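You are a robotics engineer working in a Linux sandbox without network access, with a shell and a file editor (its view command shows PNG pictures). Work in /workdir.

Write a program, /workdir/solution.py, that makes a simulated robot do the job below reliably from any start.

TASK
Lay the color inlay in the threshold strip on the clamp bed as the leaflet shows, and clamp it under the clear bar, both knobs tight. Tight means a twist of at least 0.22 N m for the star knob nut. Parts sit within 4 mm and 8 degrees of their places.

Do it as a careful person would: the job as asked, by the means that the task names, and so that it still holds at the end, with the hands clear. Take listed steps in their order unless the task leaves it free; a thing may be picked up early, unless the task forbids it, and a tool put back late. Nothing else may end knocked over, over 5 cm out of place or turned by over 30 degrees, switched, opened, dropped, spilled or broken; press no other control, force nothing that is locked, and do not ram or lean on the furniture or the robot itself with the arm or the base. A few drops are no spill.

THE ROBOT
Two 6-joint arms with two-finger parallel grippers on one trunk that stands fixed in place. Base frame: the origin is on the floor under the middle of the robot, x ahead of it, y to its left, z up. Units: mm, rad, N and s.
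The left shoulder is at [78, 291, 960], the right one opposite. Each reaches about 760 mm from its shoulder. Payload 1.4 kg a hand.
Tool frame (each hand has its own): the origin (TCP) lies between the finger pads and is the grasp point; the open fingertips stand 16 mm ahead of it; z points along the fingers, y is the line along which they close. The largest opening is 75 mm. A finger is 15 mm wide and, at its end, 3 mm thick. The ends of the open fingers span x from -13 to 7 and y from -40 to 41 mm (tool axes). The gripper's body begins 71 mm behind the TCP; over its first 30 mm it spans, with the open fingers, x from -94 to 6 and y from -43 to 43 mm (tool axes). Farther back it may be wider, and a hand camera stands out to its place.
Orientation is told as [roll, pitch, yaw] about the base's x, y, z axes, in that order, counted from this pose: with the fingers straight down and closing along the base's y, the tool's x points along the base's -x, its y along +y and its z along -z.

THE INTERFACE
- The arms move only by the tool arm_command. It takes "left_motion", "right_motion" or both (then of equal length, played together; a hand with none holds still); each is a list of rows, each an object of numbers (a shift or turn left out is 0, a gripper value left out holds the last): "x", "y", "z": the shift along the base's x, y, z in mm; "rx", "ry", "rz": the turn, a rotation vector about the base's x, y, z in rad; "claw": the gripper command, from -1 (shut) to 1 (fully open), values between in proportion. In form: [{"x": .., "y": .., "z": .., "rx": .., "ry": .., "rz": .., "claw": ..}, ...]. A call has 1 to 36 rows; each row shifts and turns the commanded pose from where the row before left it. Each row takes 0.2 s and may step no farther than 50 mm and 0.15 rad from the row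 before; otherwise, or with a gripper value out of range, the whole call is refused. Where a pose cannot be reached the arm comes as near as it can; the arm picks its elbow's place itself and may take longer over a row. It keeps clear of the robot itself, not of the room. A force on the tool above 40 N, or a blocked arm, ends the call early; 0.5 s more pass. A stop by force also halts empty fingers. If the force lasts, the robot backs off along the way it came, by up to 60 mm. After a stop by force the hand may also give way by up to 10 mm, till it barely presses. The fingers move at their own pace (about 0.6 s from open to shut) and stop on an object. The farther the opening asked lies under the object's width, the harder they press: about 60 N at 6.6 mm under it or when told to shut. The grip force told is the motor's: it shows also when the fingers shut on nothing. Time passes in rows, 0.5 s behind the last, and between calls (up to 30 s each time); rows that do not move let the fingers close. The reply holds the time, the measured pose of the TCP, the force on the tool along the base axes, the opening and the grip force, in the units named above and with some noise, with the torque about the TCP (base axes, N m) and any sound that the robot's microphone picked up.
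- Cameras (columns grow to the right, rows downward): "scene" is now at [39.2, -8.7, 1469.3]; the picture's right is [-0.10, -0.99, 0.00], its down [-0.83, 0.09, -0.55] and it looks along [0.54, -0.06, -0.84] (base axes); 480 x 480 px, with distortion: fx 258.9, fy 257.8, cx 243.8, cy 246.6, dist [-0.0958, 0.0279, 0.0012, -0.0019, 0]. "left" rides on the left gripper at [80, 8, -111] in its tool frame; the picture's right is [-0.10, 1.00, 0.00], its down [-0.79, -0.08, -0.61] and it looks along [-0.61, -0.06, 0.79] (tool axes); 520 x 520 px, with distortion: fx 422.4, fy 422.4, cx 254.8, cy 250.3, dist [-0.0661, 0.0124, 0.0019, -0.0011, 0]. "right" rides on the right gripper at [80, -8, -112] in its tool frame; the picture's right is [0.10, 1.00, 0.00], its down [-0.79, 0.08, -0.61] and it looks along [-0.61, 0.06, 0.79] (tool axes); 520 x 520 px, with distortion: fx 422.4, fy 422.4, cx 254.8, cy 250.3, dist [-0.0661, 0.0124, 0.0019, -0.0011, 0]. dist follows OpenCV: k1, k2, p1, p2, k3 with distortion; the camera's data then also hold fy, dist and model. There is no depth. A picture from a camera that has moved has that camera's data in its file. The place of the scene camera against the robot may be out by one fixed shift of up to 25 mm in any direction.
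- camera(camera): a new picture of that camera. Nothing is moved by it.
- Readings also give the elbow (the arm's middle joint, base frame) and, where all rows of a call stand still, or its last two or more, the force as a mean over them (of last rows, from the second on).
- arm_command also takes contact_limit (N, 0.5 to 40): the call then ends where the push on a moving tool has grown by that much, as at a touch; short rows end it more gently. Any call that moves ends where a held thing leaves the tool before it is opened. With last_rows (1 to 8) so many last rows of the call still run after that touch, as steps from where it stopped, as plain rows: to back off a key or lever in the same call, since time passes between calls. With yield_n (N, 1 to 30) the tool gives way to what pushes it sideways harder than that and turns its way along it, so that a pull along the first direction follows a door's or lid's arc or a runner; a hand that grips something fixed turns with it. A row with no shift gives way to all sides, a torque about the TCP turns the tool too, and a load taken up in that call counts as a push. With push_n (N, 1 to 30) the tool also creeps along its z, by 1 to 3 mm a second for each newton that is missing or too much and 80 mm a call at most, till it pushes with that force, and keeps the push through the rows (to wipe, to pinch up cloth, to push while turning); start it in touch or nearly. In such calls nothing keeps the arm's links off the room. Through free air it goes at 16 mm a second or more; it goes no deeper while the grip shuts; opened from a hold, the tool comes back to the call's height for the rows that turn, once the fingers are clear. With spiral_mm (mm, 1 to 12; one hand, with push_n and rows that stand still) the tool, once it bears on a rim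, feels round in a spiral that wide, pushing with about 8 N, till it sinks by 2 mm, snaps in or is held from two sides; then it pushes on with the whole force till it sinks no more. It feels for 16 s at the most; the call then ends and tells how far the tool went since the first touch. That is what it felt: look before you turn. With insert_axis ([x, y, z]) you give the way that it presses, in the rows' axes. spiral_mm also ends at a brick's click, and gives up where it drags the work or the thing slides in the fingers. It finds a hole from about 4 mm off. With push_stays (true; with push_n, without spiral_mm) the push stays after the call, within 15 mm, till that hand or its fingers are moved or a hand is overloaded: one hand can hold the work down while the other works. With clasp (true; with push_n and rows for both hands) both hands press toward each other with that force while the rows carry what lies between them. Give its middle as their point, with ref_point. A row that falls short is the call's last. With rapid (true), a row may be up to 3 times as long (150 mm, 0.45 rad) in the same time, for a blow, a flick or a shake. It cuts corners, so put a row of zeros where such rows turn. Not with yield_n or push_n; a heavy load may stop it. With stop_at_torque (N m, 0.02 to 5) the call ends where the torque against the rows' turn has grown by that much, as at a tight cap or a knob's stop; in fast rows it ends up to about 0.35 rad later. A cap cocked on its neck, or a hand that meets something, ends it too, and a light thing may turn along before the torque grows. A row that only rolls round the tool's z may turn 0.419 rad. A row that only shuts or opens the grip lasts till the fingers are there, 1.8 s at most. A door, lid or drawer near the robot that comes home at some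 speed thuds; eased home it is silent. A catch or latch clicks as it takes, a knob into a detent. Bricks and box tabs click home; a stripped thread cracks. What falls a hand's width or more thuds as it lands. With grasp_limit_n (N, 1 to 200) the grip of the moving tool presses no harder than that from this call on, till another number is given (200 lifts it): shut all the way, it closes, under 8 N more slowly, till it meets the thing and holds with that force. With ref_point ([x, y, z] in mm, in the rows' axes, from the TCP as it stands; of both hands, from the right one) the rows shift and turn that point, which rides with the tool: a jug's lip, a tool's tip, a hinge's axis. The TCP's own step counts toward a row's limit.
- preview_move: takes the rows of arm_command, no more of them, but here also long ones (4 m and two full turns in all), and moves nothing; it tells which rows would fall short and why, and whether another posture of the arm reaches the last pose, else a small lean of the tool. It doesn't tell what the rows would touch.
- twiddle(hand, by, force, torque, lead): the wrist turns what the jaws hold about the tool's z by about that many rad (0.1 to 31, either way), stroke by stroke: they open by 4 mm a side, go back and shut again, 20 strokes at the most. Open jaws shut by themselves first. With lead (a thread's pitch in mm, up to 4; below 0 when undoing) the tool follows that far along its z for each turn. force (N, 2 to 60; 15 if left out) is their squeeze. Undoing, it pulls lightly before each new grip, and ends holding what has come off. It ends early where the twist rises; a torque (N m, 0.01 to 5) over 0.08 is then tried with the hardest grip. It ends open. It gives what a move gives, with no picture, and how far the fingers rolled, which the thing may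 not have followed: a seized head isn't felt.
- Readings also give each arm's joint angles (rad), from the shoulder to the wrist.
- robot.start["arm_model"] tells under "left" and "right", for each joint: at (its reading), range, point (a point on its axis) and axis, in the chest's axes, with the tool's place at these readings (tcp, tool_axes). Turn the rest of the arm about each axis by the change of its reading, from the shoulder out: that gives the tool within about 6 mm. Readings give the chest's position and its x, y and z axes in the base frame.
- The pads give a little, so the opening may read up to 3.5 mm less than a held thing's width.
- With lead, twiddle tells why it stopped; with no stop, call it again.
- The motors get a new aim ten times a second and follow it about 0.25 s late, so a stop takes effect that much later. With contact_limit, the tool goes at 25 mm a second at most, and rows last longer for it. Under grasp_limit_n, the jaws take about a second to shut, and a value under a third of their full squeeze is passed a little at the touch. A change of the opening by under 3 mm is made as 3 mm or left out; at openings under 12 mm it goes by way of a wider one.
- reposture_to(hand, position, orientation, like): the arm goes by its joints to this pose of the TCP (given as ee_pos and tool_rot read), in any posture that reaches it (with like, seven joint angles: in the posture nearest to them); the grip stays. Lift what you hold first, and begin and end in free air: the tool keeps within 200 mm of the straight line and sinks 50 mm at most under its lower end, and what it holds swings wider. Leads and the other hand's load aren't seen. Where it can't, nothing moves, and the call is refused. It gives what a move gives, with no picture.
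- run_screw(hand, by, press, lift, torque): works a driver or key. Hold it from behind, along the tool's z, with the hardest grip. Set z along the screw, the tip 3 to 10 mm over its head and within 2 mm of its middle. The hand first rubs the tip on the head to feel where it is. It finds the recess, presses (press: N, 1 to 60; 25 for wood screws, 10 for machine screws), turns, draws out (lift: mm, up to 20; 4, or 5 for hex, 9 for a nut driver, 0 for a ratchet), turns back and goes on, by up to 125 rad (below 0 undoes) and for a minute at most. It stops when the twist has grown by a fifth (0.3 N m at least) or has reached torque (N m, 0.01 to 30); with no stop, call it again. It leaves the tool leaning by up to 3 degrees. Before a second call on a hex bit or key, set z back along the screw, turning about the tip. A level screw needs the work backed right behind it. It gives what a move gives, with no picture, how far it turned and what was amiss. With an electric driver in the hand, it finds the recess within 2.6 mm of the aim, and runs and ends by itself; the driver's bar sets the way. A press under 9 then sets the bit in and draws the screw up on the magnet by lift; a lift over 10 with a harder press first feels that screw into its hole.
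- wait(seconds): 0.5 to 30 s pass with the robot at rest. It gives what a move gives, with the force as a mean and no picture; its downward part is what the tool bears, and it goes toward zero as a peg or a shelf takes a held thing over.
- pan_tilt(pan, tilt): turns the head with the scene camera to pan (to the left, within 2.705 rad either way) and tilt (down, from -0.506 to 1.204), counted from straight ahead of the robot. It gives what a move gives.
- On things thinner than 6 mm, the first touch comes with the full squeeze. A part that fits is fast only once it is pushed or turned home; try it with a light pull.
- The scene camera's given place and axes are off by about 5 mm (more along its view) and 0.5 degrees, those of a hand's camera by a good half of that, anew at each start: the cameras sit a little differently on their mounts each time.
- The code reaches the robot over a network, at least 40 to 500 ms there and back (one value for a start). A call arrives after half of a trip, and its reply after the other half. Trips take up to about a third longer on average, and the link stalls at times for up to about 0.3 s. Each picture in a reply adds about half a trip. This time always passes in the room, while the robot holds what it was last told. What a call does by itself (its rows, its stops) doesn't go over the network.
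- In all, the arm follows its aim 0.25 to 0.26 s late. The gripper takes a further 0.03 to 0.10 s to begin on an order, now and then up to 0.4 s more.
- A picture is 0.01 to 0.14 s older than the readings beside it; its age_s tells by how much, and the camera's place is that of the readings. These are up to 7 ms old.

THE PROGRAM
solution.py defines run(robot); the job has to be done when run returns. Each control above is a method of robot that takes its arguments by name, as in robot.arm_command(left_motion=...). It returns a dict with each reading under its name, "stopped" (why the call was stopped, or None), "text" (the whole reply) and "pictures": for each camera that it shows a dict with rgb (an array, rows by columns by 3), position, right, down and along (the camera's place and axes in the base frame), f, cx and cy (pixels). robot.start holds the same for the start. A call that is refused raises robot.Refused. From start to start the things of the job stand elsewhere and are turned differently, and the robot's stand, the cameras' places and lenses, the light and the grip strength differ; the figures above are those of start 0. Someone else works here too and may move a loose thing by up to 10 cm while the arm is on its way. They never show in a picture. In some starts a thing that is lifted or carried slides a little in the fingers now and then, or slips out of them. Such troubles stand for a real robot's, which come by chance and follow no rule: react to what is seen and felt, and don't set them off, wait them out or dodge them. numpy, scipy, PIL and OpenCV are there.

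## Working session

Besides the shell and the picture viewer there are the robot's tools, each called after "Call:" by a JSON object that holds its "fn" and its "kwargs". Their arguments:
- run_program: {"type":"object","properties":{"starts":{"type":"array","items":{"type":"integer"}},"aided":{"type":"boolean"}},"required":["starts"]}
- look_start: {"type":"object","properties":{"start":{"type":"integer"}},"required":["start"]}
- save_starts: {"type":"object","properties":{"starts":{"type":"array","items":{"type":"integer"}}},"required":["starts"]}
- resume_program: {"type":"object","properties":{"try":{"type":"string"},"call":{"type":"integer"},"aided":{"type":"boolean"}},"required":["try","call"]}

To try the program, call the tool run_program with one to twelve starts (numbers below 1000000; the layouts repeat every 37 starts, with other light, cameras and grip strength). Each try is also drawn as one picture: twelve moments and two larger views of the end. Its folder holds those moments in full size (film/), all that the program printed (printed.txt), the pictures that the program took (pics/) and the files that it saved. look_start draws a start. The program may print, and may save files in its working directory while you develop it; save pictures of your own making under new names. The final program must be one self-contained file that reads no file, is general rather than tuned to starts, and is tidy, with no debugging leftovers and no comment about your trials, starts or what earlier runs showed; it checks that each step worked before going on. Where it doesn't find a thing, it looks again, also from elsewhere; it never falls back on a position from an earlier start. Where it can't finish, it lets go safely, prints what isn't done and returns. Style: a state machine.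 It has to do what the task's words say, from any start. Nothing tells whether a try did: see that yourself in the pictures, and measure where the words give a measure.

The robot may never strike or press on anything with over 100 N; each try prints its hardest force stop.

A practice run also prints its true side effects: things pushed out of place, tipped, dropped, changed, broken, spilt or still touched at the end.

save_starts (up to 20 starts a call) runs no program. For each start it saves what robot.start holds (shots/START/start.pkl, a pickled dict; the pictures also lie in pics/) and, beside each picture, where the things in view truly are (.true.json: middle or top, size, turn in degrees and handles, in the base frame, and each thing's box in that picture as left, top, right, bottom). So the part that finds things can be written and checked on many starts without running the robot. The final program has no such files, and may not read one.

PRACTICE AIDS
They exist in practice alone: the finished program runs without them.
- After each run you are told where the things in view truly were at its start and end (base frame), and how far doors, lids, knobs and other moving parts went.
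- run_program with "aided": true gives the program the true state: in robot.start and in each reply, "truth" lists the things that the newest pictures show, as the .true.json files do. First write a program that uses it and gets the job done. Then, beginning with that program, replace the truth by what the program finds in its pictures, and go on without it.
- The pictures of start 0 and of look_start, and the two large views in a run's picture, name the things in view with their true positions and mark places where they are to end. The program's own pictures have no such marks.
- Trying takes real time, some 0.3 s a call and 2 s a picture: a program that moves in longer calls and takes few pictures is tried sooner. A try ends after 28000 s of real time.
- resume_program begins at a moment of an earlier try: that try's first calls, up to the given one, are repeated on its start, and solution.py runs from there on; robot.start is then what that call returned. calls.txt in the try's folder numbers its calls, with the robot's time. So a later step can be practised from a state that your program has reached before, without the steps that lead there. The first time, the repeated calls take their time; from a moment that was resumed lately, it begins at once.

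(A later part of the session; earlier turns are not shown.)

```bash
cd /workdir && for s in 0 37 7 44 9 46 10 47 12 49 4 18; do echo "== $s"; grep -E "SETBACK|STOPPED|CRASH|BAR|^tow|towed|^clasp|^plan|SOUND" runs/043_start$s/dbg.txt | cut -c1-160; done
```

```text
== 0
  BAR [154.7 -32.1   3.7] 106.22 8.57 [([721.0, -102.0, 755.0], 106.0, 8)]
clasp inf
tow 6.93 right y-90 l0 r45 [162.  -71.9   8.7] y-90 l0 r40 [-25.6   0.    4.1]
  towed [ -8.1  -4.7 -13.3  -0.7   2.4  -0.1]
  BAR [169.8 -36.   -5.8] 93.0 0.01 [([735.0, -106.0, 746.0], 93.0, 0)]
clasp inf
tow 8.15 right y-90 l0 r45 [ 169.  -116.1    0.2] y-90 l0 r40 [-25.7   0.    0.6]
  towed [-1.1 -1.6 -2.4  0.1  0.6 -0.1]
  BAR [156.3 -36.1  -5.8] 88.98 0.01 [([722.0, -106.0, 746.0], 89.0, 0)]
clasp inf
tow 4.34 right y-90 l0 r40 [150.3 -96.    0.2] y-90 l0 r45 [ -9.5 100.   -1. ]
  towed [-0.9 -8.6 -5.8 -0.4  1.1 -0.8]
  BAR [162.9  42.   -5.8] 90.12 0.06 [([729.0, -28.0, 746.0], 90.0, 0)]
clasp inf
tow 9.05 left y-120 l0 r50 [157.7 131.9   0.3] y-120 l0 r45 [-14.7  29.4   0.7]
  towed [-0.3  0.7 -0.9  0.2 -0.2  0. ]
  BAR [161.3  45.8  -5.8] 90.2 0.02 [([727.0, -24.0, 746.0], 90.0, 0)]
clasp inf
tow 9.47 right y-90 l0 r50 [156.5   5.7   0.2] y-90 l0 r50 [-14.5  20.   -0.2]
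  towed [-3.   5.  -5.   0.3  0.7  0.7]
  BAR [160.7  47.1  -5.8] 90.08 0.03 [([727.0, -23.0, 746.0], 90.0, 0)]
clasp inf
tow 9.54 right y-90 l0 r45 [155.8 -32.9   0.1] y-90 l0 r45 [-13.8  20.   -0.1]
  towed [-1.5 -0.  -2.5  0.3  0.6 -0.2]
  BAR [155.4  66.9  -5.8] 89.97 0.02 [([721.0, -3.0, 746.0], 90.0, 0)]
clasp inf
tow inf
SETBACK no grip on the bar is in reach
  BAR [153.2  61.1  -5.9] 89.98 0.01 [([719.0, -8.0, 746.0], 90.0, 0)]
clasp inf
tow inf
SETBACK no grip on the bar is in reach
  BAR [153.3  60.   -5.9] 89.98 0.01 [([719.0, -10.0, 746.0], 90.0, 0)]
clasp inf
tow inf
SETBACK no grip on the bar is in reach
  BAR [153.3  58.5  -5.8] 89.97 0.01 [([719.0, -11.0, 746.0], 90.0, 0)]
clasp inf
tow inf
SETBACK no grip on the bar is in reach
  BAR [153.2  57.4  -5.9] 89.97 0.01 [([719.0, -12.0, 746.0], 90.0, 0)]
clasp inf
tow inf
SETBACK no grip on the bar is in reach
  BAR [153.3  55.   -5.9] 89.99 0.01 [([719.0, -15.0, 746.0], 90.0, 0)]
clasp inf
tow inf
SETBACK no grip on the bar is in reach
  BAR [153.2  53.7  -5.9] 89.99 0.0 [([719.0, -16.0, 746.0], 90.0, 0)]
clasp inf
tow inf
SETBACK no grip on the bar is in reach
  BAR [153.3  52.1  -5.9] 89.96 0.0 [([719.0, -18.0, 746.0], 90.0, 0)]
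clasp inf
tow inf
SETBACK no grip on the bar is in reach
  BAR [153.2  50.4  -5.9] 89.95 0.0 [([719.0, -19.0, 746.0], 90.0, 0)]
clasp inf
tow inf
SETBACK no grip on the bar is in reach
== 37
  BAR [154.6 -32.1   3.8] 106.23 8.65 [([721.0, -102.0, 755.0], 106.0, 8)]
clasp inf
tow 6.84 right y-90 l0 r45 [161.9 -71.9   8.8] y-90 l0 r40 [-25.5   0.    4. ]
  towed [ -6.1  -2.4 -14.1  -0.3   1.5  -0.3]
  BAR [163.2 -36.8  -5.8] 93.38 0.0 [([729.0, -106.0, 746.0], 93.0, 0)]
clasp inf
tow 5.05 right y-75 l0 r50 [158.3 -37.1   0.2] y-75 l0 r50 [-16.3  90.   -0.2]
  towed [-3.8 -0.5 -4.1  0.1  0.8  0.5]
  BAR [166.  -31.7  -5.8] 92.75 0.01 [([732.0, -101.0, 746.0], 93.0, 0)]
clasp inf
tow 5.61 right y-90 l0 r45 [ 164.9 -111.9    0.2] y-90 l0 r45 [-22.9  90.   -0.2]
  towed [-3.2 -4.8 -5.8 -0.5  1.1 -0.3]
  BAR [159.8  40.6  -5.9] 92.19 0.05 [([725.0, -29.0, 746.0], 92.0, 0)]
clasp inf
tow 9.29 right y-90 l0 r50 [156.3   0.4   0.1] y-90 l0 r50 [-14.3  20.   -0.1]
  towed [-4.   6.4 -4.9  0.2  0.8  1. ]
  BAR [159.8  41.5  -5.8] 92.1 0.01 [([725.0, -28.0, 746.0], 92.0, 0)]
clasp inf
tow 9.95 right y-75 l0 r55 [154.8  41.3   0.2] y-75 l0 r55 [-12.8  20.   -0.2]
  towed [-0.4 -2.2 -2.5 -0.1  0.5 -0.5]
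  BAR [158.2  45.6  -5.8] 91.63 0.02 [([724.0, -24.0, 746.0], 92.0, 0)]
clasp inf
tow 11.29 right y-90 l0 r40 [ 157.7 -114.5    0.1] y-90 l0 r40 [-15.7  10.   -0.1]
  towed [-2.   0.  -2.8 -0.   0.6 -0.3]
  BAR [153.5  54.4  -5.9] 89.97 0.04 [([719.0, -16.0, 746.0], 90.0, 0)]
clasp inf
tow inf
SETBACK no grip on the bar is in reach
  BAR [153.2  53.9  -5.9] 89.96 0.04 [([719.0, -16.0, 746.0], 90.0, 0)]
clasp inf
tow inf
SETBACK no grip on the bar is in reach
  BAR [153.3  53.2  -5.9] 89.93 0.04 [([719.0, -17.0, 746.0], 90.0, 0)]
clasp inf
tow inf
SETBACK no grip on the bar is in reach
  BAR [153.2  52.7  -5.9] 89.95 0.04 [([719.0, -17.0, 746.0], 90.0, 0)]
clasp inf
tow inf
SETBACK no grip on the bar is in reach
  BAR [153.2  51.6  -5.9] 89.95 0.04 [([719.0, -18.0, 746.0], 90.0, 0)]
clasp inf
tow inf
SETBACK no grip on the bar is in reach
  BAR [153.2  51.4  -5.9] 89.94 0.04 [([719.0, -19.0, 746.0], 90.0, 0)]
clasp inf
tow inf
SETBACK no grip on the bar is in reach
  BAR [153.3  51.1  -5.9] 89.93 0.04 [([719.0, -19.0, 746.0], 90.0, 0)]
clasp inf
tow inf
SETBACK no grip on the bar is in reach
  BAR [153.2  50.9  -5.9] 89.93 0.04 [([719.0, -19.0, 746.0], 90.0, 0)]
clasp inf
tow inf
SETBACK no grip on the bar is in reach
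  BAR [153.2  50.6  -5.9] 89.94 0.04 [([719.0, -19.0, 746.0], 90.0, 0)]
clasp inf
tow inf
SETBACK no grip on the bar is in reach
== 7
  BAR [163.3 -65.4   2.5] 102.58 8.68 [([729.0, -85.0, 754.0], -77.0, 9)]
clasp inf
tow 6.66 right y-90 l0 r45 [ 168.1 -105.5    7.9] y-90 l0 r35 [-43.2   0.    5.7]
  towed [ 13.1  -5.4 -12.7  -0.4  -2.6   0.1]
  BAR [153.3 -67.1  -5.9] 90.02 0.01 [([719.0, -87.0, 746.0], -90.0, 0)]
clasp 3.21 [-99.2 -45.    3.2] 12.0 ['y0 l0 r-48', 'y180 l0 r40']
SETBACK the left arm does not reach there
  BAR [153.4 -67.   -5.9] 89.98 0.01 [([719.0, -87.0, 746.0], -90.0, 0)]
clasp 3.2 [-99.2 -45.    3.2] 12.0 ['y0 l0 r-48', 'y180 l0 r40']
  BAR [-96.  -47.1   5.8] 89.5 0.02 [([472.0, -67.0, 758.0], -90.0, 0)]
== 44
  BAR [163.2 -65.3   2.4] 102.61 8.87 [([729.0, -85.0, 754.0], -77.0, 9)]
clasp inf
tow 6.59 right y-90 l0 r45 [ 168.1 -105.4    7.8] y-90 l0 r35 [-43.1   0.    5.7]
  towed [ 12.8  -5.3 -15.5  -0.6  -2.2  -0.4]
  BAR [157.9 -69.2  -5.8] 91.35 0.0 [([724.0, -89.0, 746.0], -89.0, 0)]
clasp 3.37 [-99.2 -45.    3.2] 12.0 ['y0 l0 r-48', 'y180 l0 r40']
SETBACK the bar slipped from between the hands
  BAR [ 65.1 -51.7  14.6] 89.73 38.11 [([631.0, -88.0, 767.0], -90.0, 38)]
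clasp 2.77 [-101.7  -45.    10.5] 38.11 ['y0 l0 r-63', 'y180 l0 r60']
SETBACK the bar is not where it was
  BAR [ 56.7 -59.5   6. ] 89.79 0.0 [([631.0, -88.0, 767.0], -90.0, 38)]
clasp inf
tow 7.25 left y-90 l0 r30 [ 52.3 100.5  12. ] y-90 l0 r25 [ 1.4 60.   0.5]
SETBACK the bar is not where it was
  BAR [ 56.7 -59.4   6. ] 89.79 0.0 [([631.0, -88.0, 767.0], -90.0, 38)]
clasp inf
tow 7.19 left y-90 l0 r30 [ 52.3 100.6  12. ] y-90 l0 r25 [ 1.4 60.   0.5]
SETBACK the bar is not where it was
  BAR [ 56.6 -59.5   6. ] 89.79 0.0 [([631.0, -88.0, 767.0], -90.0, 38)]
clasp inf
tow 7.34 left y-90 l0 r30 [ 52.1 100.5  12. ] y-90 l0 r25 [ 1.4 60.   0.5]
  towed [ 3.3 -8.6 -5.1 -1.3 -0.5 -1. ]
  BAR [ 56.5 -50.    6. ] 90.1 0.0 [([631.0, -80.0, 767.0], -90.0, 38)]
clasp inf
tow 6.02 right y-90 l0 r15 [  51.8 -210.    12. ] y-90 l0 r25 [-1.3 50.  -0.6]
  towed [12.8 -5.7  4.5  0.1 -2.9 -1.1]
  BAR [ 65.2 -72.1  14.5] 89.61 38.63 [([631.0, -79.0, 768.0], -91.0, 40)]
clasp 4.08 [-101.7  -45.    10.7] 38.63 ['y0 l0 r-63', 'y180 l0 r55']
SETBACK the bar is not where it was
  BAR [ 65.1 -76.3  14.6] 89.59 38.62 [([631.0, -79.0, 768.0], -91.0, 40)]
clasp inf
tow 0.13 right y-75 l0 r25 [ 65.  -76.3  22.4] y-75 l0 r30 [ -1.4  69.6 -10.9]
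  towed [ 6.8 -5.8  1.7 -0.  -0.8 -1.1]
  BAR [ 56.2 -48.5   6. ] 90.0 0.0 [([631.0, -78.0, 767.0], -90.0, 37)]
clasp inf
tow inf
SETBACK no grip on the bar is in reach
  BAR [ 56.2 -48.3   6. ] 89.97 0.0 [([631.0, -78.0, 767.0], -90.0, 37)]
clasp inf
tow inf
SETBACK no grip on the bar is in reach
  BAR [ 56.2 -48.4   6. ] 90.0 0.0 [([632.0, -78.0, 767.0], -90.0, 37)]
clasp inf
tow inf
   STOPPED stopped in row 7 (right hand): the force on the tool passed its limit at 47 N (the readings are from after the stop); the commanded pose is now the m
SETBACK a move was stopped in row 7 (right hand): the force on the tool passed its limit at 47 N (the readings are from after the stop); the commanded pose is n
  BAR [ 56.2 -48.4   6. ] 90.0 0.0 [([632.0, -78.0, 758.0], -90.0, 0)]
clasp inf
tow inf
SETBACK no grip on the bar is in reach
== 9
  BAR [ 137.  -160.3    6.1] 75.96 11.99 [([703.0, -180.0, 758.0], -104.0, 12)]
clasp inf
tow 5.26 right y-90 l0 r35 [ 133.5 -159.1   13. ] y-90 l0 r25 [-40.7   0.    0.1]
  towed [  6.8  -2.6 -14.2  -0.6  -1.5  -0.4]
  BAR [ 135.1 -160.8    6.1] 75.58 0.07 [([701.0, -180.0, 758.0], -104.0, 0)]
clasp inf
tow 5.17 right y-90 l0 r35 [ 140.2 -120.8   12.2] y-90 l0 r30 [-18.6   0.    0.4]
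  towed [-16.2  -4.6 -13.9  -1.2   4.4  -0.3]
  BAR [ 133.2 -161.     6.1] 76.14 0.06 [([699.0, -180.0, 758.0], -104.0, 0)]
clasp inf
plan bar right 11.95 y46 l-54 r0 [ 137.  -128.1   20.8] 71.03
plan bar right 12.14 y46 l-54 r0 [ 137.5 -124.4   21.2] 71.02
SETBACK the grip on the bar missed
  BAR [ 133.8 -157.3    6.5] 76.27 0.17 [([686.0, -156.0, 758.0], -140.0, 0)]
clasp inf
tow 5.83 right y-90 l0 r30 [ 121.8 -185.3   12.4] y-90 l0 r25 [-31.4   0.    0.1]
SETBACK the bar is not where it was
  BAR [ 122.5 -133.8    6. ] 39.7 0.01 [([686.0, -156.0, 758.0], -140.0, 0)]
clasp inf
plan bar right 6.54 y40 l-48 r0 [ 101.  -151.7   21.6] 46.0
plan bar right 6.51 y40 l-48 r0 [ 101.2 -151.5   21.8] 46.0
SETBACK there is no place to put the bar down
SETBACK there is no place to put the bar down
SETBACK there is no place to put the bar down
SETBACK there is no place to put the bar down
SETBACK there is no place to put the bar down
SETBACK there is no place to put the bar down
SETBACK there is no place to put the bar down
SETBACK there is no place to put the bar down
SETBACK there is no place to put the bar down
== 46
  BAR [ 137.1 -160.3    6. ] 76.0 11.85 [([703.0, -180.0, 758.0], -104.0, 12)]
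clasp inf
tow 5.23 right y-90 l0 r35 [ 133.6 -159.1   12.9] y-90 l0 r25 [-40.5   0.    0.2]
  towed [  5.4  -3.5 -12.8  -1.1  -1.4   0.3]
  BAR [ 134.6 -160.7    6.1] 75.61 0.07 [([701.0, -180.0, 758.0], -104.0, 0)]
clasp inf
tow 5.2 right y-90 l0 r35 [ 139.7 -120.8   12.2] y-90 l0 r35 [-20.    0.   -0.2]
  towed [ 1.6 -2.  -2.2 -0.1 -0.1 -0.3]
  BAR [ 133.2 -160.7    6.1] 75.96 0.06 [([699.0, -180.0, 758.0], -104.0, 0)]
clasp inf
plan bar right 11.81 y52 l-54 r0 [ 128.1 -167.2   20.8] 63.63
plan bar right 11.52 y52 l-54 r0 [ 129.2 -162.5   21.1] 63.63
SETBACK the grip on the bar missed
  BAR [ 134.3 -156.     6.4] 76.07 0.15 [([717.0, -178.0, 757.0], -128.0, 5)]
clasp inf
tow 5.85 right y-90 l0 r30 [ 122.2 -183.9   12.4] y-90 l0 r25 [-31.9   0.    0.1]
SETBACK the bar is not where it was
  BAR [ 152.3 -158.4    4.2] 51.53 4.91 [([717.0, -178.0, 757.0], -128.0, 5)]
clasp inf
plan bar right 9.36 y-117 l36 r6 [ 114.2 -203.6   21.9] 55.53
plan bar right 9.13 y-116 l36 r8 [ 113.8 -204.6   22.9] 55.65
SETBACK the grip on the bar missed
  BAR [ 152.3 -159.3    4.1] 52.1 2.45 [([727.0, -177.0, 756.0], -121.0, 5)]
clasp inf
plan bar right 11.1 y-116 l36 r8 [ 113.8 -204.6   22.9] 55.65
SETBACK the bar is not where it was
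  BAR [ 160.8 -158.9    3.7] 58.78 5.24 [([727.0, -177.0, 756.0], -121.0, 5)]
clasp inf
tow 6.44 right y-105 l0 r30 [ 126.1 -207.6   12.9] y-105 l0 r20 [-49.8  -0.3  -0. ]
  towed [  5.4  -1.7 -13.6  -1.8  -0.2   0.2]
  BAR [ 161.1 -160.5    3.5] 56.14 4.17 [([727.0, -179.0, 756.0], -124.0, 5)]
clasp inf
tow 6.76 right y-90 l0 r35 [ 140.7 -182.6   10.9] y-90 l0 r30 [-18.6   0.    1.7]
  towed [-0.4 -0.1 -2.  -0.2  0.2  0.1]
  BAR [ 159.7 -160.7    3.7] 54.81 4.46 [([725.0, -179.0, 756.0], -125.0, 5)]
clasp inf
plan bar right 15.67 y-119 l36 r6 [ 112.8 -224.2   21.7] 51.2
plan bar right 18.16 y55 l-54 r2 [ 109.9 -234.2   20.2] 46.0
plan bar right 17.27 y-120 l36 r6 [ 114.7 -220.    22.4] 51.18
plan bar right 16.33 y-119 l36 r8 [ 114.8 -220.9   22.7] 51.3
SETBACK there is no place to put the bar down
SETBACK there is no place to put the bar down
SETBACK there is no place to put the bar down
SETBACK there is no place to put the bar down
SETBACK there is no place to put the bar down
SETBACK there is no place to put the bar down
SETBACK there is no place to put the bar down
== 10
  BAR [159.6  14.1   2.9] 105.63 8.35 [([726.0, -6.0, 755.0], 105.0, 8)]
clasp inf
tow 9.47 left y-120 l0 r40 [131.5  99.3  13.1] y-120 l0 r35 [-23.3  -0.7  -0.3]
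  towed [-0.8 -1.5 -2.1 -0.2  0.  -0.2]
  BAR [162.1  18.6   3.1] 114.59 5.95 [([728.0, -2.0, 755.0], 115.0, 6)]
clasp inf
tow 8.87 left y-120 l0 r45 [133.3  71.1  12. ] y-120 l0 r35 [-44.4  -1.3   1.6]
  towed [ -2.    3.1 -13.9   0.3   1.1  -0. ]
  BAR [160.5  20.9   3.6] 120.68 5.49 [([725.0, 2.0, 756.0], 121.0, 6)]
clasp inf
tow 8.66 left y-120 l0 r35 [110.9  95.6  14.3] y-120 l0 r30 [-34.7  -0.7  -1.7]
  towed [-6.8  2.9 -9.4  0.3  1.6 -0.1]
  BAR [157.4  21.6   4.1] 122.76 5.73 [([723.0, 3.0, 756.0], 122.0, 6)]
clasp inf
tow 9.54 left y-135 l0 r50 [137.6  44.1  12. ] y-135 l0 r45 [-19.2  -0.8   0.9]
  towed [-1.6 -0.7 -2.3  0.2  0.4 -0.4]
  BAR [157.1  21.6   4.2] 123.65 5.67 [([722.0, 3.0, 756.0], 123.0, 5)]
clasp inf
tow 9.41 left y-135 l0 r45 [137.   43.8  12.2] y-135 l0 r40 [-19.1  -0.9   0.6]
  towed [-0.7  0.2 -2.2  0.   0.2  0.1]
  BAR [156.3  21.6   4.1] 123.17 5.59 [([721.0, 3.0, 756.0], 123.0, 6)]
clasp inf
tow 10.3 left y-135 l0 r55 [152.7  18.9  10.5] y-135 l0 r50 [-19.2  -0.8   2.5]
  towed [-10.2   1.1 -13.5   0.8   3.   -0.5]
  BAR [156.3  21.4   4.1] 123.14 5.6 [([721.0, 3.0, 756.0], 123.0, 6)]
clasp inf
tow 11.76 right y-90 l0 r65 [174.6 -14.7   8.4] y-90 l0 r55 [-18.1   0.    5.9]
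  towed [-1.1 -3.2 -5.6 -0.3  0.7 -0.4]
  BAR [155.8  17.2   3.1] 105.26 8.55 [([721.0, -3.0, 755.0], 105.0, 9)]
clasp inf
tow 9.42 right y-90 l0 r55 [162.4 -22.7   8.3] y-90 l0 r45 [-28.5   0.    5.7]
  towed [  5.   -5.  -16.6  -0.8  -1.5  -0.1]
  BAR [163.   12.7  -5.8] 87.68 0.05 [([729.0, -7.0, 746.0], 88.0, 0)]
clasp inf
tow 10.05 left y-120 l0 r50 [161.2  92.8   0.3] y-120 l0 r45 [-18.2  -0.6   0.7]
  towed [-0.1  0.2 -2.6  0.2  0.2  0.2]
  BAR [160.4  13.1  -5.8] 88.48 0.03 [([726.0, -7.0, 746.0], 89.0, 0)]
clasp inf
tow 10.24 left y-120 l0 r45 [158.6 133.2   0.2] y-120 l0 r40 [-15.5  -0.6   0.6]
  towed [-1.  -0.6 -2.2 -0.   0.4 -0.1]
  BAR [155.5  12.8  -5.8] 90.28 0.02 [([721.0, -7.0, 746.0], 90.0, 0)]
clasp inf
SETBACK no grip on the bar is in reach
  BAR [153.5  12.8  -5.9] 89.96 0.02 [([719.0, -7.0, 746.0], 90.0, 0)]
clasp inf
SETBACK no grip on the bar is in reach
  BAR [153.4  12.2  -5.9] 89.97 0.02 [([719.0, -7.0, 746.0], 90.0, 0)]
clasp inf
SETBACK no grip on the bar is in reach
  BAR [153.3  12.3  -5.8] 89.99 0.02 [([719.0, -7.0, 746.0], 90.0, 0)]
clasp inf
SETBACK no grip on the bar is in reach
  BAR [153.4  12.   -5.9] 89.98 0.02 [([719.0, -7.0, 746.0], 90.0, 0)]
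clasp inf
SETBACK no grip on the bar is in reach
  BAR [153.4  12.2  -5.8] 89.97 0.02 [([719.0, -7.0, 746.0], 90.0, 0)]
clasp inf
SETBACK no grip on the bar is in reach
  BAR [153.4  11.8  -5.8] 89.98 0.02 [([719.0, -8.0, 746.0], 90.0, 0)]
clasp inf
SETBACK no grip on the bar is in reach
  BAR [153.4  11.5  -5.9] 89.99 0.02 [([719.0, -8.0, 746.0], 90.0, 0)]
clasp inf
SETBACK no grip on the bar is in reach
  BAR [153.3  11.4  -5.9] 89.95 0.02 [([719.0, -8.0, 746.0], 90.0, 0)]
clasp inf
SETBACK no grip on the bar is in reach
== 47
  BAR [159.7  14.1   2.9] 105.57 8.3 [([726.0, -6.0, 755.0], 105.0, 8)]
clasp inf
tow 9.43 left y-120 l0 r45 [139.7  70.5  11.8] y-120 l0 r40 [-31.6  -0.6   1. ]
  towed [-12.3   4.1 -18.    1.3   3.    0. ]
  BAR [162.3  20.7   3.1] 117.87 5.26 [([728.0, 0.0, 755.0], 118.0, 6)]
clasp inf
tow 8.62 left y-120 l0 r45 [130.5  71.4  12. ] y-120 l0 r30 [-48.7  -2.    2.2]
  towed [  4.7   4.9 -16.5  -1.2  -1.    0.5]
  BAR [159.6  20.9   3.8] 121.55 5.42 [([725.0, 2.0, 756.0], 121.0, 6)]
clasp inf
tow 8.57 left y-120 l0 r35 [108.9  94.9  14.6] y-120 l0 r30 [-32.7  -0.7  -2. ]
  towed [ -6.    2.9 -12.    0.1   1.6   0. ]
  BAR [157.6  21.2   4.1] 122.71 5.45 [([723.0, 2.0, 756.0], 122.0, 5)]
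clasp inf
tow 9.34 left y-135 l0 r45 [137.8  43.8  12. ] y-135 l0 r40 [-19.1  -0.9   0.9]
  towed [ 1.1  0.6 -2.4 -0.2 -0.1 -0. ]
  BAR [157.3  21.3   4.2] 123.72 5.61 [([722.0, 3.0, 756.0], 123.0, 5)]
clasp inf
tow 10.23 left y-135 l0 r55 [153.7  18.5  10.6] y-135 l0 r50 [-19.2  -0.8   2.4]
  towed [-10.2   0.6 -13.9   1.    2.9  -0.3]
  BAR [157.   21.4   4.2] 123.26 5.54 [([722.0, 3.0, 756.0], 123.0, 5)]
clasp inf
tow 11.92 right y-90 l0 r65 [175.4 -14.8   8.5] y-90 l0 r55 [-18.1   0.    5.9]
  towed [-1.1 -3.  -5.5 -0.3  0.6 -0.5]
  BAR [155.9  17.7   3.4] 107.48 7.76 [([722.0, -3.0, 755.0], 108.0, 8)]
clasp inf
tow 9.62 left y-120 l0 r35 [114.4 135.3  14.9] y-120 l0 r30 [-13.6  -0.7  -2.3]
  towed [-2.9  1.3 -5.3 -0.   0.5 -0.1]
  BAR [156.   18.4   3.4] 109.01 7.29 [([721.0, -2.0, 755.0], 109.0, 8)]
clasp inf
tow 9.53 left y-120 l0 r35 [111.4 134.9  14.8] y-120 l0 r30 [-14.6  -0.7  -2.2]
  towed [-2.7  0.  -4.2 -0.1  0.6 -0.2]
  BAR [155.6  18.8   3.7] 110.07 7.21 [([721.0, -2.0, 756.0], 110.0, 7)]
clasp inf
tow 10.48 right y-90 l0 r60 [165.4 -20.5   8.6] y-90 l0 r50 [-17.9   0.    5.5]
  towed [-0.8 -4.1 -3.9 -0.5  0.4 -0.5]
  BAR [155.3  14.3   1.5] 94.99 13.34 [([721.0, -6.0, 754.0], 95.0, 14)]
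clasp inf
tow 8.4 right y-75 l0 r55 [155.3 -25.9   7.8] y-75 l0 r40 [-45.    0.9   7. ]
  towed [ 31.5  -4.1 -20.6   2.3  -9.9  -0.5]
  BAR [189.7  10.8  -5.9] 78.26 0.06 [([752.0, -9.0, 746.0], 78.0, 0)]
clasp inf
SETBACK no finger reaches there
  BAR [189.7  10.8  -5.9] 78.26 0.06 [([752.0, -9.0, 746.0], 78.0, 0)]
clasp inf
SETBACK no finger reaches there
  BAR [189.7  10.8  -5.9] 78.26 0.06 [([752.0, -9.0, 746.0], 78.0, 0)]
clasp inf
SETBACK no finger reaches there
  BAR [189.7  10.8  -5.9] 78.26 0.06 [([752.0, -9.0, 746.0], 78.0, 0)]
clasp inf
SETBACK no finger reaches there
  BAR [189.7  10.8  -5.9] 78.26 0.06 [([752.0, -9.0, 746.0], 78.0, 0)]
clasp inf
SETBACK no finger reaches there
  BAR [189.7  10.8  -5.9] 78.26 0.06 [([752.0, -9.0, 746.0], 78.0, 0)]
clasp inf
SETBACK no finger reaches there
  BAR [189.7  10.8  -5.9] 78.26 0.06 [([752.0, -9.0, 746.0], 78.0, 0)]
clasp inf
SETBACK no finger reaches there
  BAR [189.7  10.8  -5.9] 78.26 0.06 [([752.0, -9.0, 746.0], 78.0, 0)]
clasp inf
SETBACK no finger reaches there
  BAR [189.7  10.8  -5.9] 78.26 0.06 [([752.0, -9.0, 746.0], 78.0, 0)]
clasp inf
SETBACK no finger reaches there
== 12
  BAR [ 143.8 -162.3    5.2] 70.3 8.77 [([710.0, -232.0, 757.0], 70.0, 9)]
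clasp inf
tow 5.5 right y-90 l0 r40 [ 153.5 -123.     9.8] y-90 l0 r35 [-18.7   0.    2.9]
  towed [ 2.5 -0.7 -1.1 -0.1 -0.6 -0.3]
  BAR [ 143.5 -162.4    5. ] 71.19 8.97 [([710.0, -232.0, 757.0], 71.0, 9)]
clasp inf
tow 5.93 right y-90 l0 r35 [ 139.8 -160.8   11.7] y-90 l0 r30 [-18.6   0.    0.9]
  towed [ 0.8 -1.4 -1.2 -0.2 -0.1 -0.2]
  BAR [ 142.8 -162.4    5.1] 71.06 8.95 [([709.0, -232.0, 757.0], 71.0, 9)]
clasp inf
tow 5.89 right y-105 l0 r30 [ 129.3 -189.1   13.2] y-105 l0 r20 [-45.7  -0.3  -0.4]
  towed [  9.   -2.2 -13.4  -1.5  -1.6  -0.2]
  BAR [ 142.7 -162.5    5.1] 71.18 9.02 [([709.0, -232.0, 757.0], 71.0, 9)]
clasp inf
tow 6.37 right y-105 l0 r30 [ 119.6 -217.6   14.6] y-105 l0 r20 [-35.8  -0.3  -1.8]
  towed [  0.5  -1.  -13.7  -1.4  -1.   -0.2]
  BAR [ 142.5 -162.6    5.1] 71.06 9.01 [([709.0, -232.0, 757.0], 71.0, 9)]
clasp inf
plan bar right 17.65 y53 l-54 r-1 [ 130.7 -187.9   17.9] 59.26
plan bar right 17.46 y53 l-54 r-3 [ 137.  -171.3   19.6] 59.76
   STOPPED stopped in row 1 (right hand): the held thing left the tool; the commanded pose is now the measured one
SETBACK a move was stopped in row 1 (right hand): the held thing left the tool; the commanded pose is now the measured one
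  BAR [ 142.5 -165.1    5. ] 71.59 7.68 [([727.0, -235.0, 755.0], 62.0, 6)]
clasp inf
plan bar right 17.59 y53 l-54 r-3 [ 130.8 -190.4   17.7] 59.24
SETBACK the bar is not where it was
  BAR [ 160.7 -166.     3.7] 61.94 6.03 [([727.0, -235.0, 755.0], 62.0, 6)]
clasp inf
tow 7.34 right y-105 l0 r30 [ 114.7 -243.    14.5] y-105 l0 r20 [-37.3  -0.3  -1.6]
  towed [ -3.7   1.1 -13.2  -0.6   0.6  -0.2]
  BAR [ 159.3 -166.3    3.8] 62.08 5.88 [([725.0, -235.0, 756.0], 62.0, 6)]
clasp inf
tow 8.16 right y-105 l0 r25 [  97.  -274.3   16. ] y-105 l0 r20 [-22.1   0.   -3.6]
  towed [-14.6   2.   -6.7   0.2   3.8  -0.2]
  BAR [ 158.2 -166.9    3.9] 61.86 5.86 [([724.0, -236.0, 756.0], 62.0, 6)]
clasp inf
tow 9.75 right y-90 l0 r50 [192.1 -94.1   6.5] y-90 l0 r45 [-18.8   0.    6.4]
  towed [-4.  -0.  -7.  -0.2  1.6  0.2]
  BAR [ 158.  -164.9    3.2] 67.28 6.61 [([724.0, -234.0, 755.0], 67.0, 7)]
clasp inf
tow 9.31 right y-90 l0 r50 [185.  -89.2   6.3] y-90 l0 r45 [-18.8   0.    6.6]
  towed [-3.6  1.2 -7.4  0.   1.2  0.4]
  BAR [ 156.7 -162.1    3. ] 75.15 8.72 [([723.0, -231.0, 755.0], 75.0, 9)]
clasp inf
tow 8.09 right y-90 l0 r45 [173.3 -83.6   6.7] y-90 l0 r35 [-30.2   0.    6.9]
  towed [ -5.3  -1.1 -14.2  -0.5   0.9   0.3]
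  BAR [ 162.5 -157.5   -5.8] 88.65 0.03 [([729.0, -227.0, 746.0], 89.0, 0)]
clasp inf
tow -0.3 right y-90 l0 r40 [ 156.8 -187.4    0.2] y-90 l0 r40 [-14.8 150.   -0.2]
  towed [ -0.2 -16.7  -9.2  -2.    0.8  -1.9]
  BAR [168.  -66.6  -5.9] 88.69 0.06 [([734.0, -136.0, 746.0], 89.0, 0)]
clasp inf
SETBACK no grip on the bar is in reach
  BAR [173.2 -65.9  -5.9] 88.41 0.03 [([739.0, -135.0, 746.0], 88.0, 0)]
clasp inf
SETBACK no grip on the bar is in reach
  BAR [180.9 -65.2  -5.9] 88.25 0.06 [([746.0, -135.0, 746.0], 88.0, 0)]
clasp inf
SETBACK no grip on the bar is in reach
  BAR [185.5 -63.9  -5.8] 88.24 0.02 [([751.0, -134.0, 746.0], 88.0, 0)]
clasp inf
SETBACK no grip on the bar is in reach
  BAR [191.1 -62.6  -5.8] 88.29 0.03 [([756.0, -132.0, 746.0], 88.0, 0)]
clasp inf
SETBACK no grip on the bar is in reach
  BAR [177.8 -64.4  -5.8] 86.86 0.03 [([743.0, -134.0, 746.0], 87.0, 0)]
clasp inf
SETBACK no grip on the bar is in reach
  BAR [184.8 -62.6  -5.8] 86.8 0.03 [([750.0, -133.0, 746.0], 87.0, 0)]
clasp inf
SETBACK no grip on the bar is in reach
== 49
  BAR [ 143.9 -162.3    5.1] 70.38 8.62 [([710.0, -232.0, 757.0], 70.0, 9)]
clasp inf
tow 5.56 right y-90 l0 r40 [ 153.6 -123.     9.8] y-90 l0 r35 [-18.7   0.    2.9]
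  towed [ 0.8 -0.2 -3.5 -0.  -0.2 -0.1]
  BAR [ 143.6 -163.     5. ] 71.29 8.73 [([710.0, -232.0, 757.0], 71.0, 9)]
clasp inf
tow 5.91 right y-90 l0 r35 [ 139.8 -161.4   11.7] y-90 l0 r30 [-18.6   0.    0.9]
  towed [ 0.7 -0.5 -1.9 -0.2 -0.1 -0. ]
  BAR [ 142.6 -163.     5.1] 71.09 8.81 [([709.0, -232.0, 757.0], 71.0, 9)]
clasp inf
tow 5.84 right y-105 l0 r30 [ 129.2 -189.7   13.2] y-105 l0 r20 [-45.6  -0.3  -0.3]
  towed [  9.4  -1.3 -13.2  -2.   -1.4   0.1]
  BAR [ 142.4 -163.     5.1] 71.0 8.79 [([708.0, -232.0, 757.0], 71.0, 9)]
clasp inf
tow 6.35 right y-105 l0 r30 [ 119.1 -218.    14.6] y-105 l0 r20 [-36.1  -0.3  -1.8]
  towed [  2.7  -0.2 -13.8  -1.6  -1.3  -0. ]
  BAR [ 142.2 -163.     5.3] 70.81 8.81 [([708.0, -232.0, 757.0], 71.0, 9)]
clasp inf
plan bar right 17.11 y52 l-54 r-2 [ 130.3 -188.2   18.1] 59.26
plan bar right 17.4 y53 l-54 r-2 [ 130.9 -188.9   17.8] 59.26
SETBACK there is no place to put the bar down
SETBACK there is no place to put the bar down
SETBACK there is no place to put the bar down
SETBACK there is no place to put the bar down
SETBACK there is no place to put the bar down
SETBACK there is no place to put the bar down
SETBACK there is no place to put the bar down
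SETBACK there is no place to put the bar down
SETBACK there is no place to put the bar down
SETBACK there is no place to put the bar down
SETBACK there is no place to put the bar down
== 4
  BAR [161.4 141.    3.1] 71.99 7.63 [([578.0, 71.0, 755.0], 72.0, 7)]
clasp inf
tow 1.86 left y-120 l0 r15 [169.9 180.6   8.1] y-120 l0 r10 [-28.2  -0.3   4. ]
  towed [ -9.6   3.2 -12.5   0.8   2.1  -0.1]
  BAR [159.  147.2  -5.9] 88.63 0.01 [([575.0, 76.0, 746.0], 89.0, 0)]
clasp inf
tow -1.47 left y-135 l0 r15 [154.  147.3   0.1] y-135 l0 r20 [-13.  -79.   -0.4]
  towed [-1.6 -3.  -0.9  0.2  0.1 -0.3]
  BAR [162.4  95.7  -5.9] 88.86 0.05 [([578.0, 25.0, 746.0], 89.0, 0)]
clasp inf
tow 1.34 left y-135 l0 r20 [157.4  95.8   0.1] y-135 l0 r20 [-15.4 -30.   -0.1]
  towed [ 0.4  2.2 -1.3  0.6 -0.   0. ]
  BAR [161.9  76.1  -5.9] 89.16 0.01 [([578.0, 6.0, 746.0], 89.0, 0)]
clasp inf
tow 2.39 right y-75 l0 r25 [156.9  76.2   0.1] y-75 l0 r20 [-15.  -10.    0.2]
  towed [ 1.  -0.5 -0.5  0.2 -0.4 -0.1]
  BAR [156.2  74.   -6.1] 89.13 0.01 [([572.0, 3.0, 746.0], 89.0, 0)]
clasp inf
tow inf
SETBACK no grip on the bar is in reach
  BAR [153.2  70.7  -5.9] 89.98 0.02 [([569.0, 1.0, 746.0], 90.0, 0)]
clasp inf
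tow inf
SETBACK no grip on the bar is in reach
  BAR [153.   68.   -5.8] 90.02 0.04 [([569.0, -2.0, 746.0], 90.0, 0)]
clasp inf
tow inf
SETBACK no grip on the bar is in reach
  BAR [153.2  65.5  -5.9] 90.0 0.01 [([569.0, -5.0, 746.0], 90.0, 0)]
clasp inf
tow inf
SETBACK no grip on the bar is in reach
  BAR [153.2  63.2  -5.8] 90.03 0.04 [([569.0, -7.0, 746.0], 90.0, 0)]
clasp inf
tow inf
SETBACK no grip on the bar is in reach
  BAR [153.2  61.1  -5.9] 90.04 0.04 [([569.0, -9.0, 746.0], 90.0, 0)]
clasp inf
tow inf
SETBACK no grip on the bar is in reach
  BAR [153.2  57.4  -5.9] 89.98 0.01 [([569.0, -12.0, 746.0], 90.0, 0)]
clasp inf
tow inf
SETBACK no grip on the bar is in reach
  BAR [153.1  54.8  -5.9] 89.99 0.01 [([569.0, -15.0, 746.0], 90.0, 0)]
clasp inf
tow inf
SETBACK no grip on the bar is in reach
  BAR [153.2  51.7  -5.9] 89.95 0.01 [([569.0, -18.0, 746.0], 90.0, 0)]
clasp inf
tow inf
SETBACK no grip on the bar is in reach
== 18
  BAR [168.   -2.    2.5] 105.63 7.58 [([634.0, 78.0, 754.0], -74.0, 7)]
clasp 3.44 [-101.1  -90.     8.7] 31.34 ['y0 l0 r-18', 'y180 l0 r48']
  BAR [-100.7  -89.6    5.8] 90.58 0.03 [([367.0, -9.0, 758.0], -89.0, 0)]
```

```bash
cd /workdir && ls && ls src bak bak/07 dev && wc -l src/*.py && for f in src/*.py; do cmp -s $f bak/07/$(basename $f) || echo DIFF $f; done
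```

```text
bak
dev
pics
runs
shots
solution.py
src
start0
bak:
01
02
03
04
05
06
07

bak/07:
00_head.py
10_geom.py
20_arm.py
30_view.py
40_things.py
50_fit.py
55_find.py
60_bench.py
70_plan.py
80_work.py
82_clasp.py
85_screw.py
90_job.py

dev:
_e.py
_snap.py
armfit.py
barmc.py
barreach.py
base.py
bedfit.py
bedgeo.py
build.sh
bundle.py
cam.py
checks.py
clreach.py
col2.py
col3.py
crop.py
debug.py
det1.py
det2.py
dims.py
ed.py
fake.py
fingerfit.py
fric.py
fric2.py
handview.py
heldset.py
kin.py
kin2.py
laystat.py
lib.py
lint.py
plan1.py
replay.py
sheet.py
snap.py
stiff.py
t_checks.py
t_clasp.py
t_droop.py
t_first.py
t_fric.py
t_hand.py
t_held.py
t_held2.py
t_knob.py
t_knob2.py
t_knob3.py
t_lash.py
t_lean.py
t_noise.py
t_perch.py
t_perch2.py
t_perch3.py
t_perch4.py
t_rad.py
t_seat.py
t_seat2.py
t_side.py
t_stiff.py
t_survey.py
t_tow.py
x_bar.py
x_drop.py
x_exp.py
x_seat.py
x_watch.py

src:
00_head.py
10_geom.py
20_arm.py
30_view.py
40_things.py
50_fit.py
55_find.py
60_bench.py
70_plan.py
80_work.py
82_clasp.py
85_screw.py
90_job.py
    15 src/00_head.py
   179 src/10_geom.py
   330 src/20_arm.py
   123 src/30_view.py
   172 src/40_things.py
   126 src/50_fit.py
   334 src/55_find.py
   393 src/60_bench.py
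   217 src/70_plan.py
   421 src/80_work.py
   184 src/82_clasp.py
   104 src/85_screw.py
   216 src/90_job.py
  2814 total
DIFF src/55_find.py
DIFF src/82_clasp.py
DIFF src/90_job.py
```

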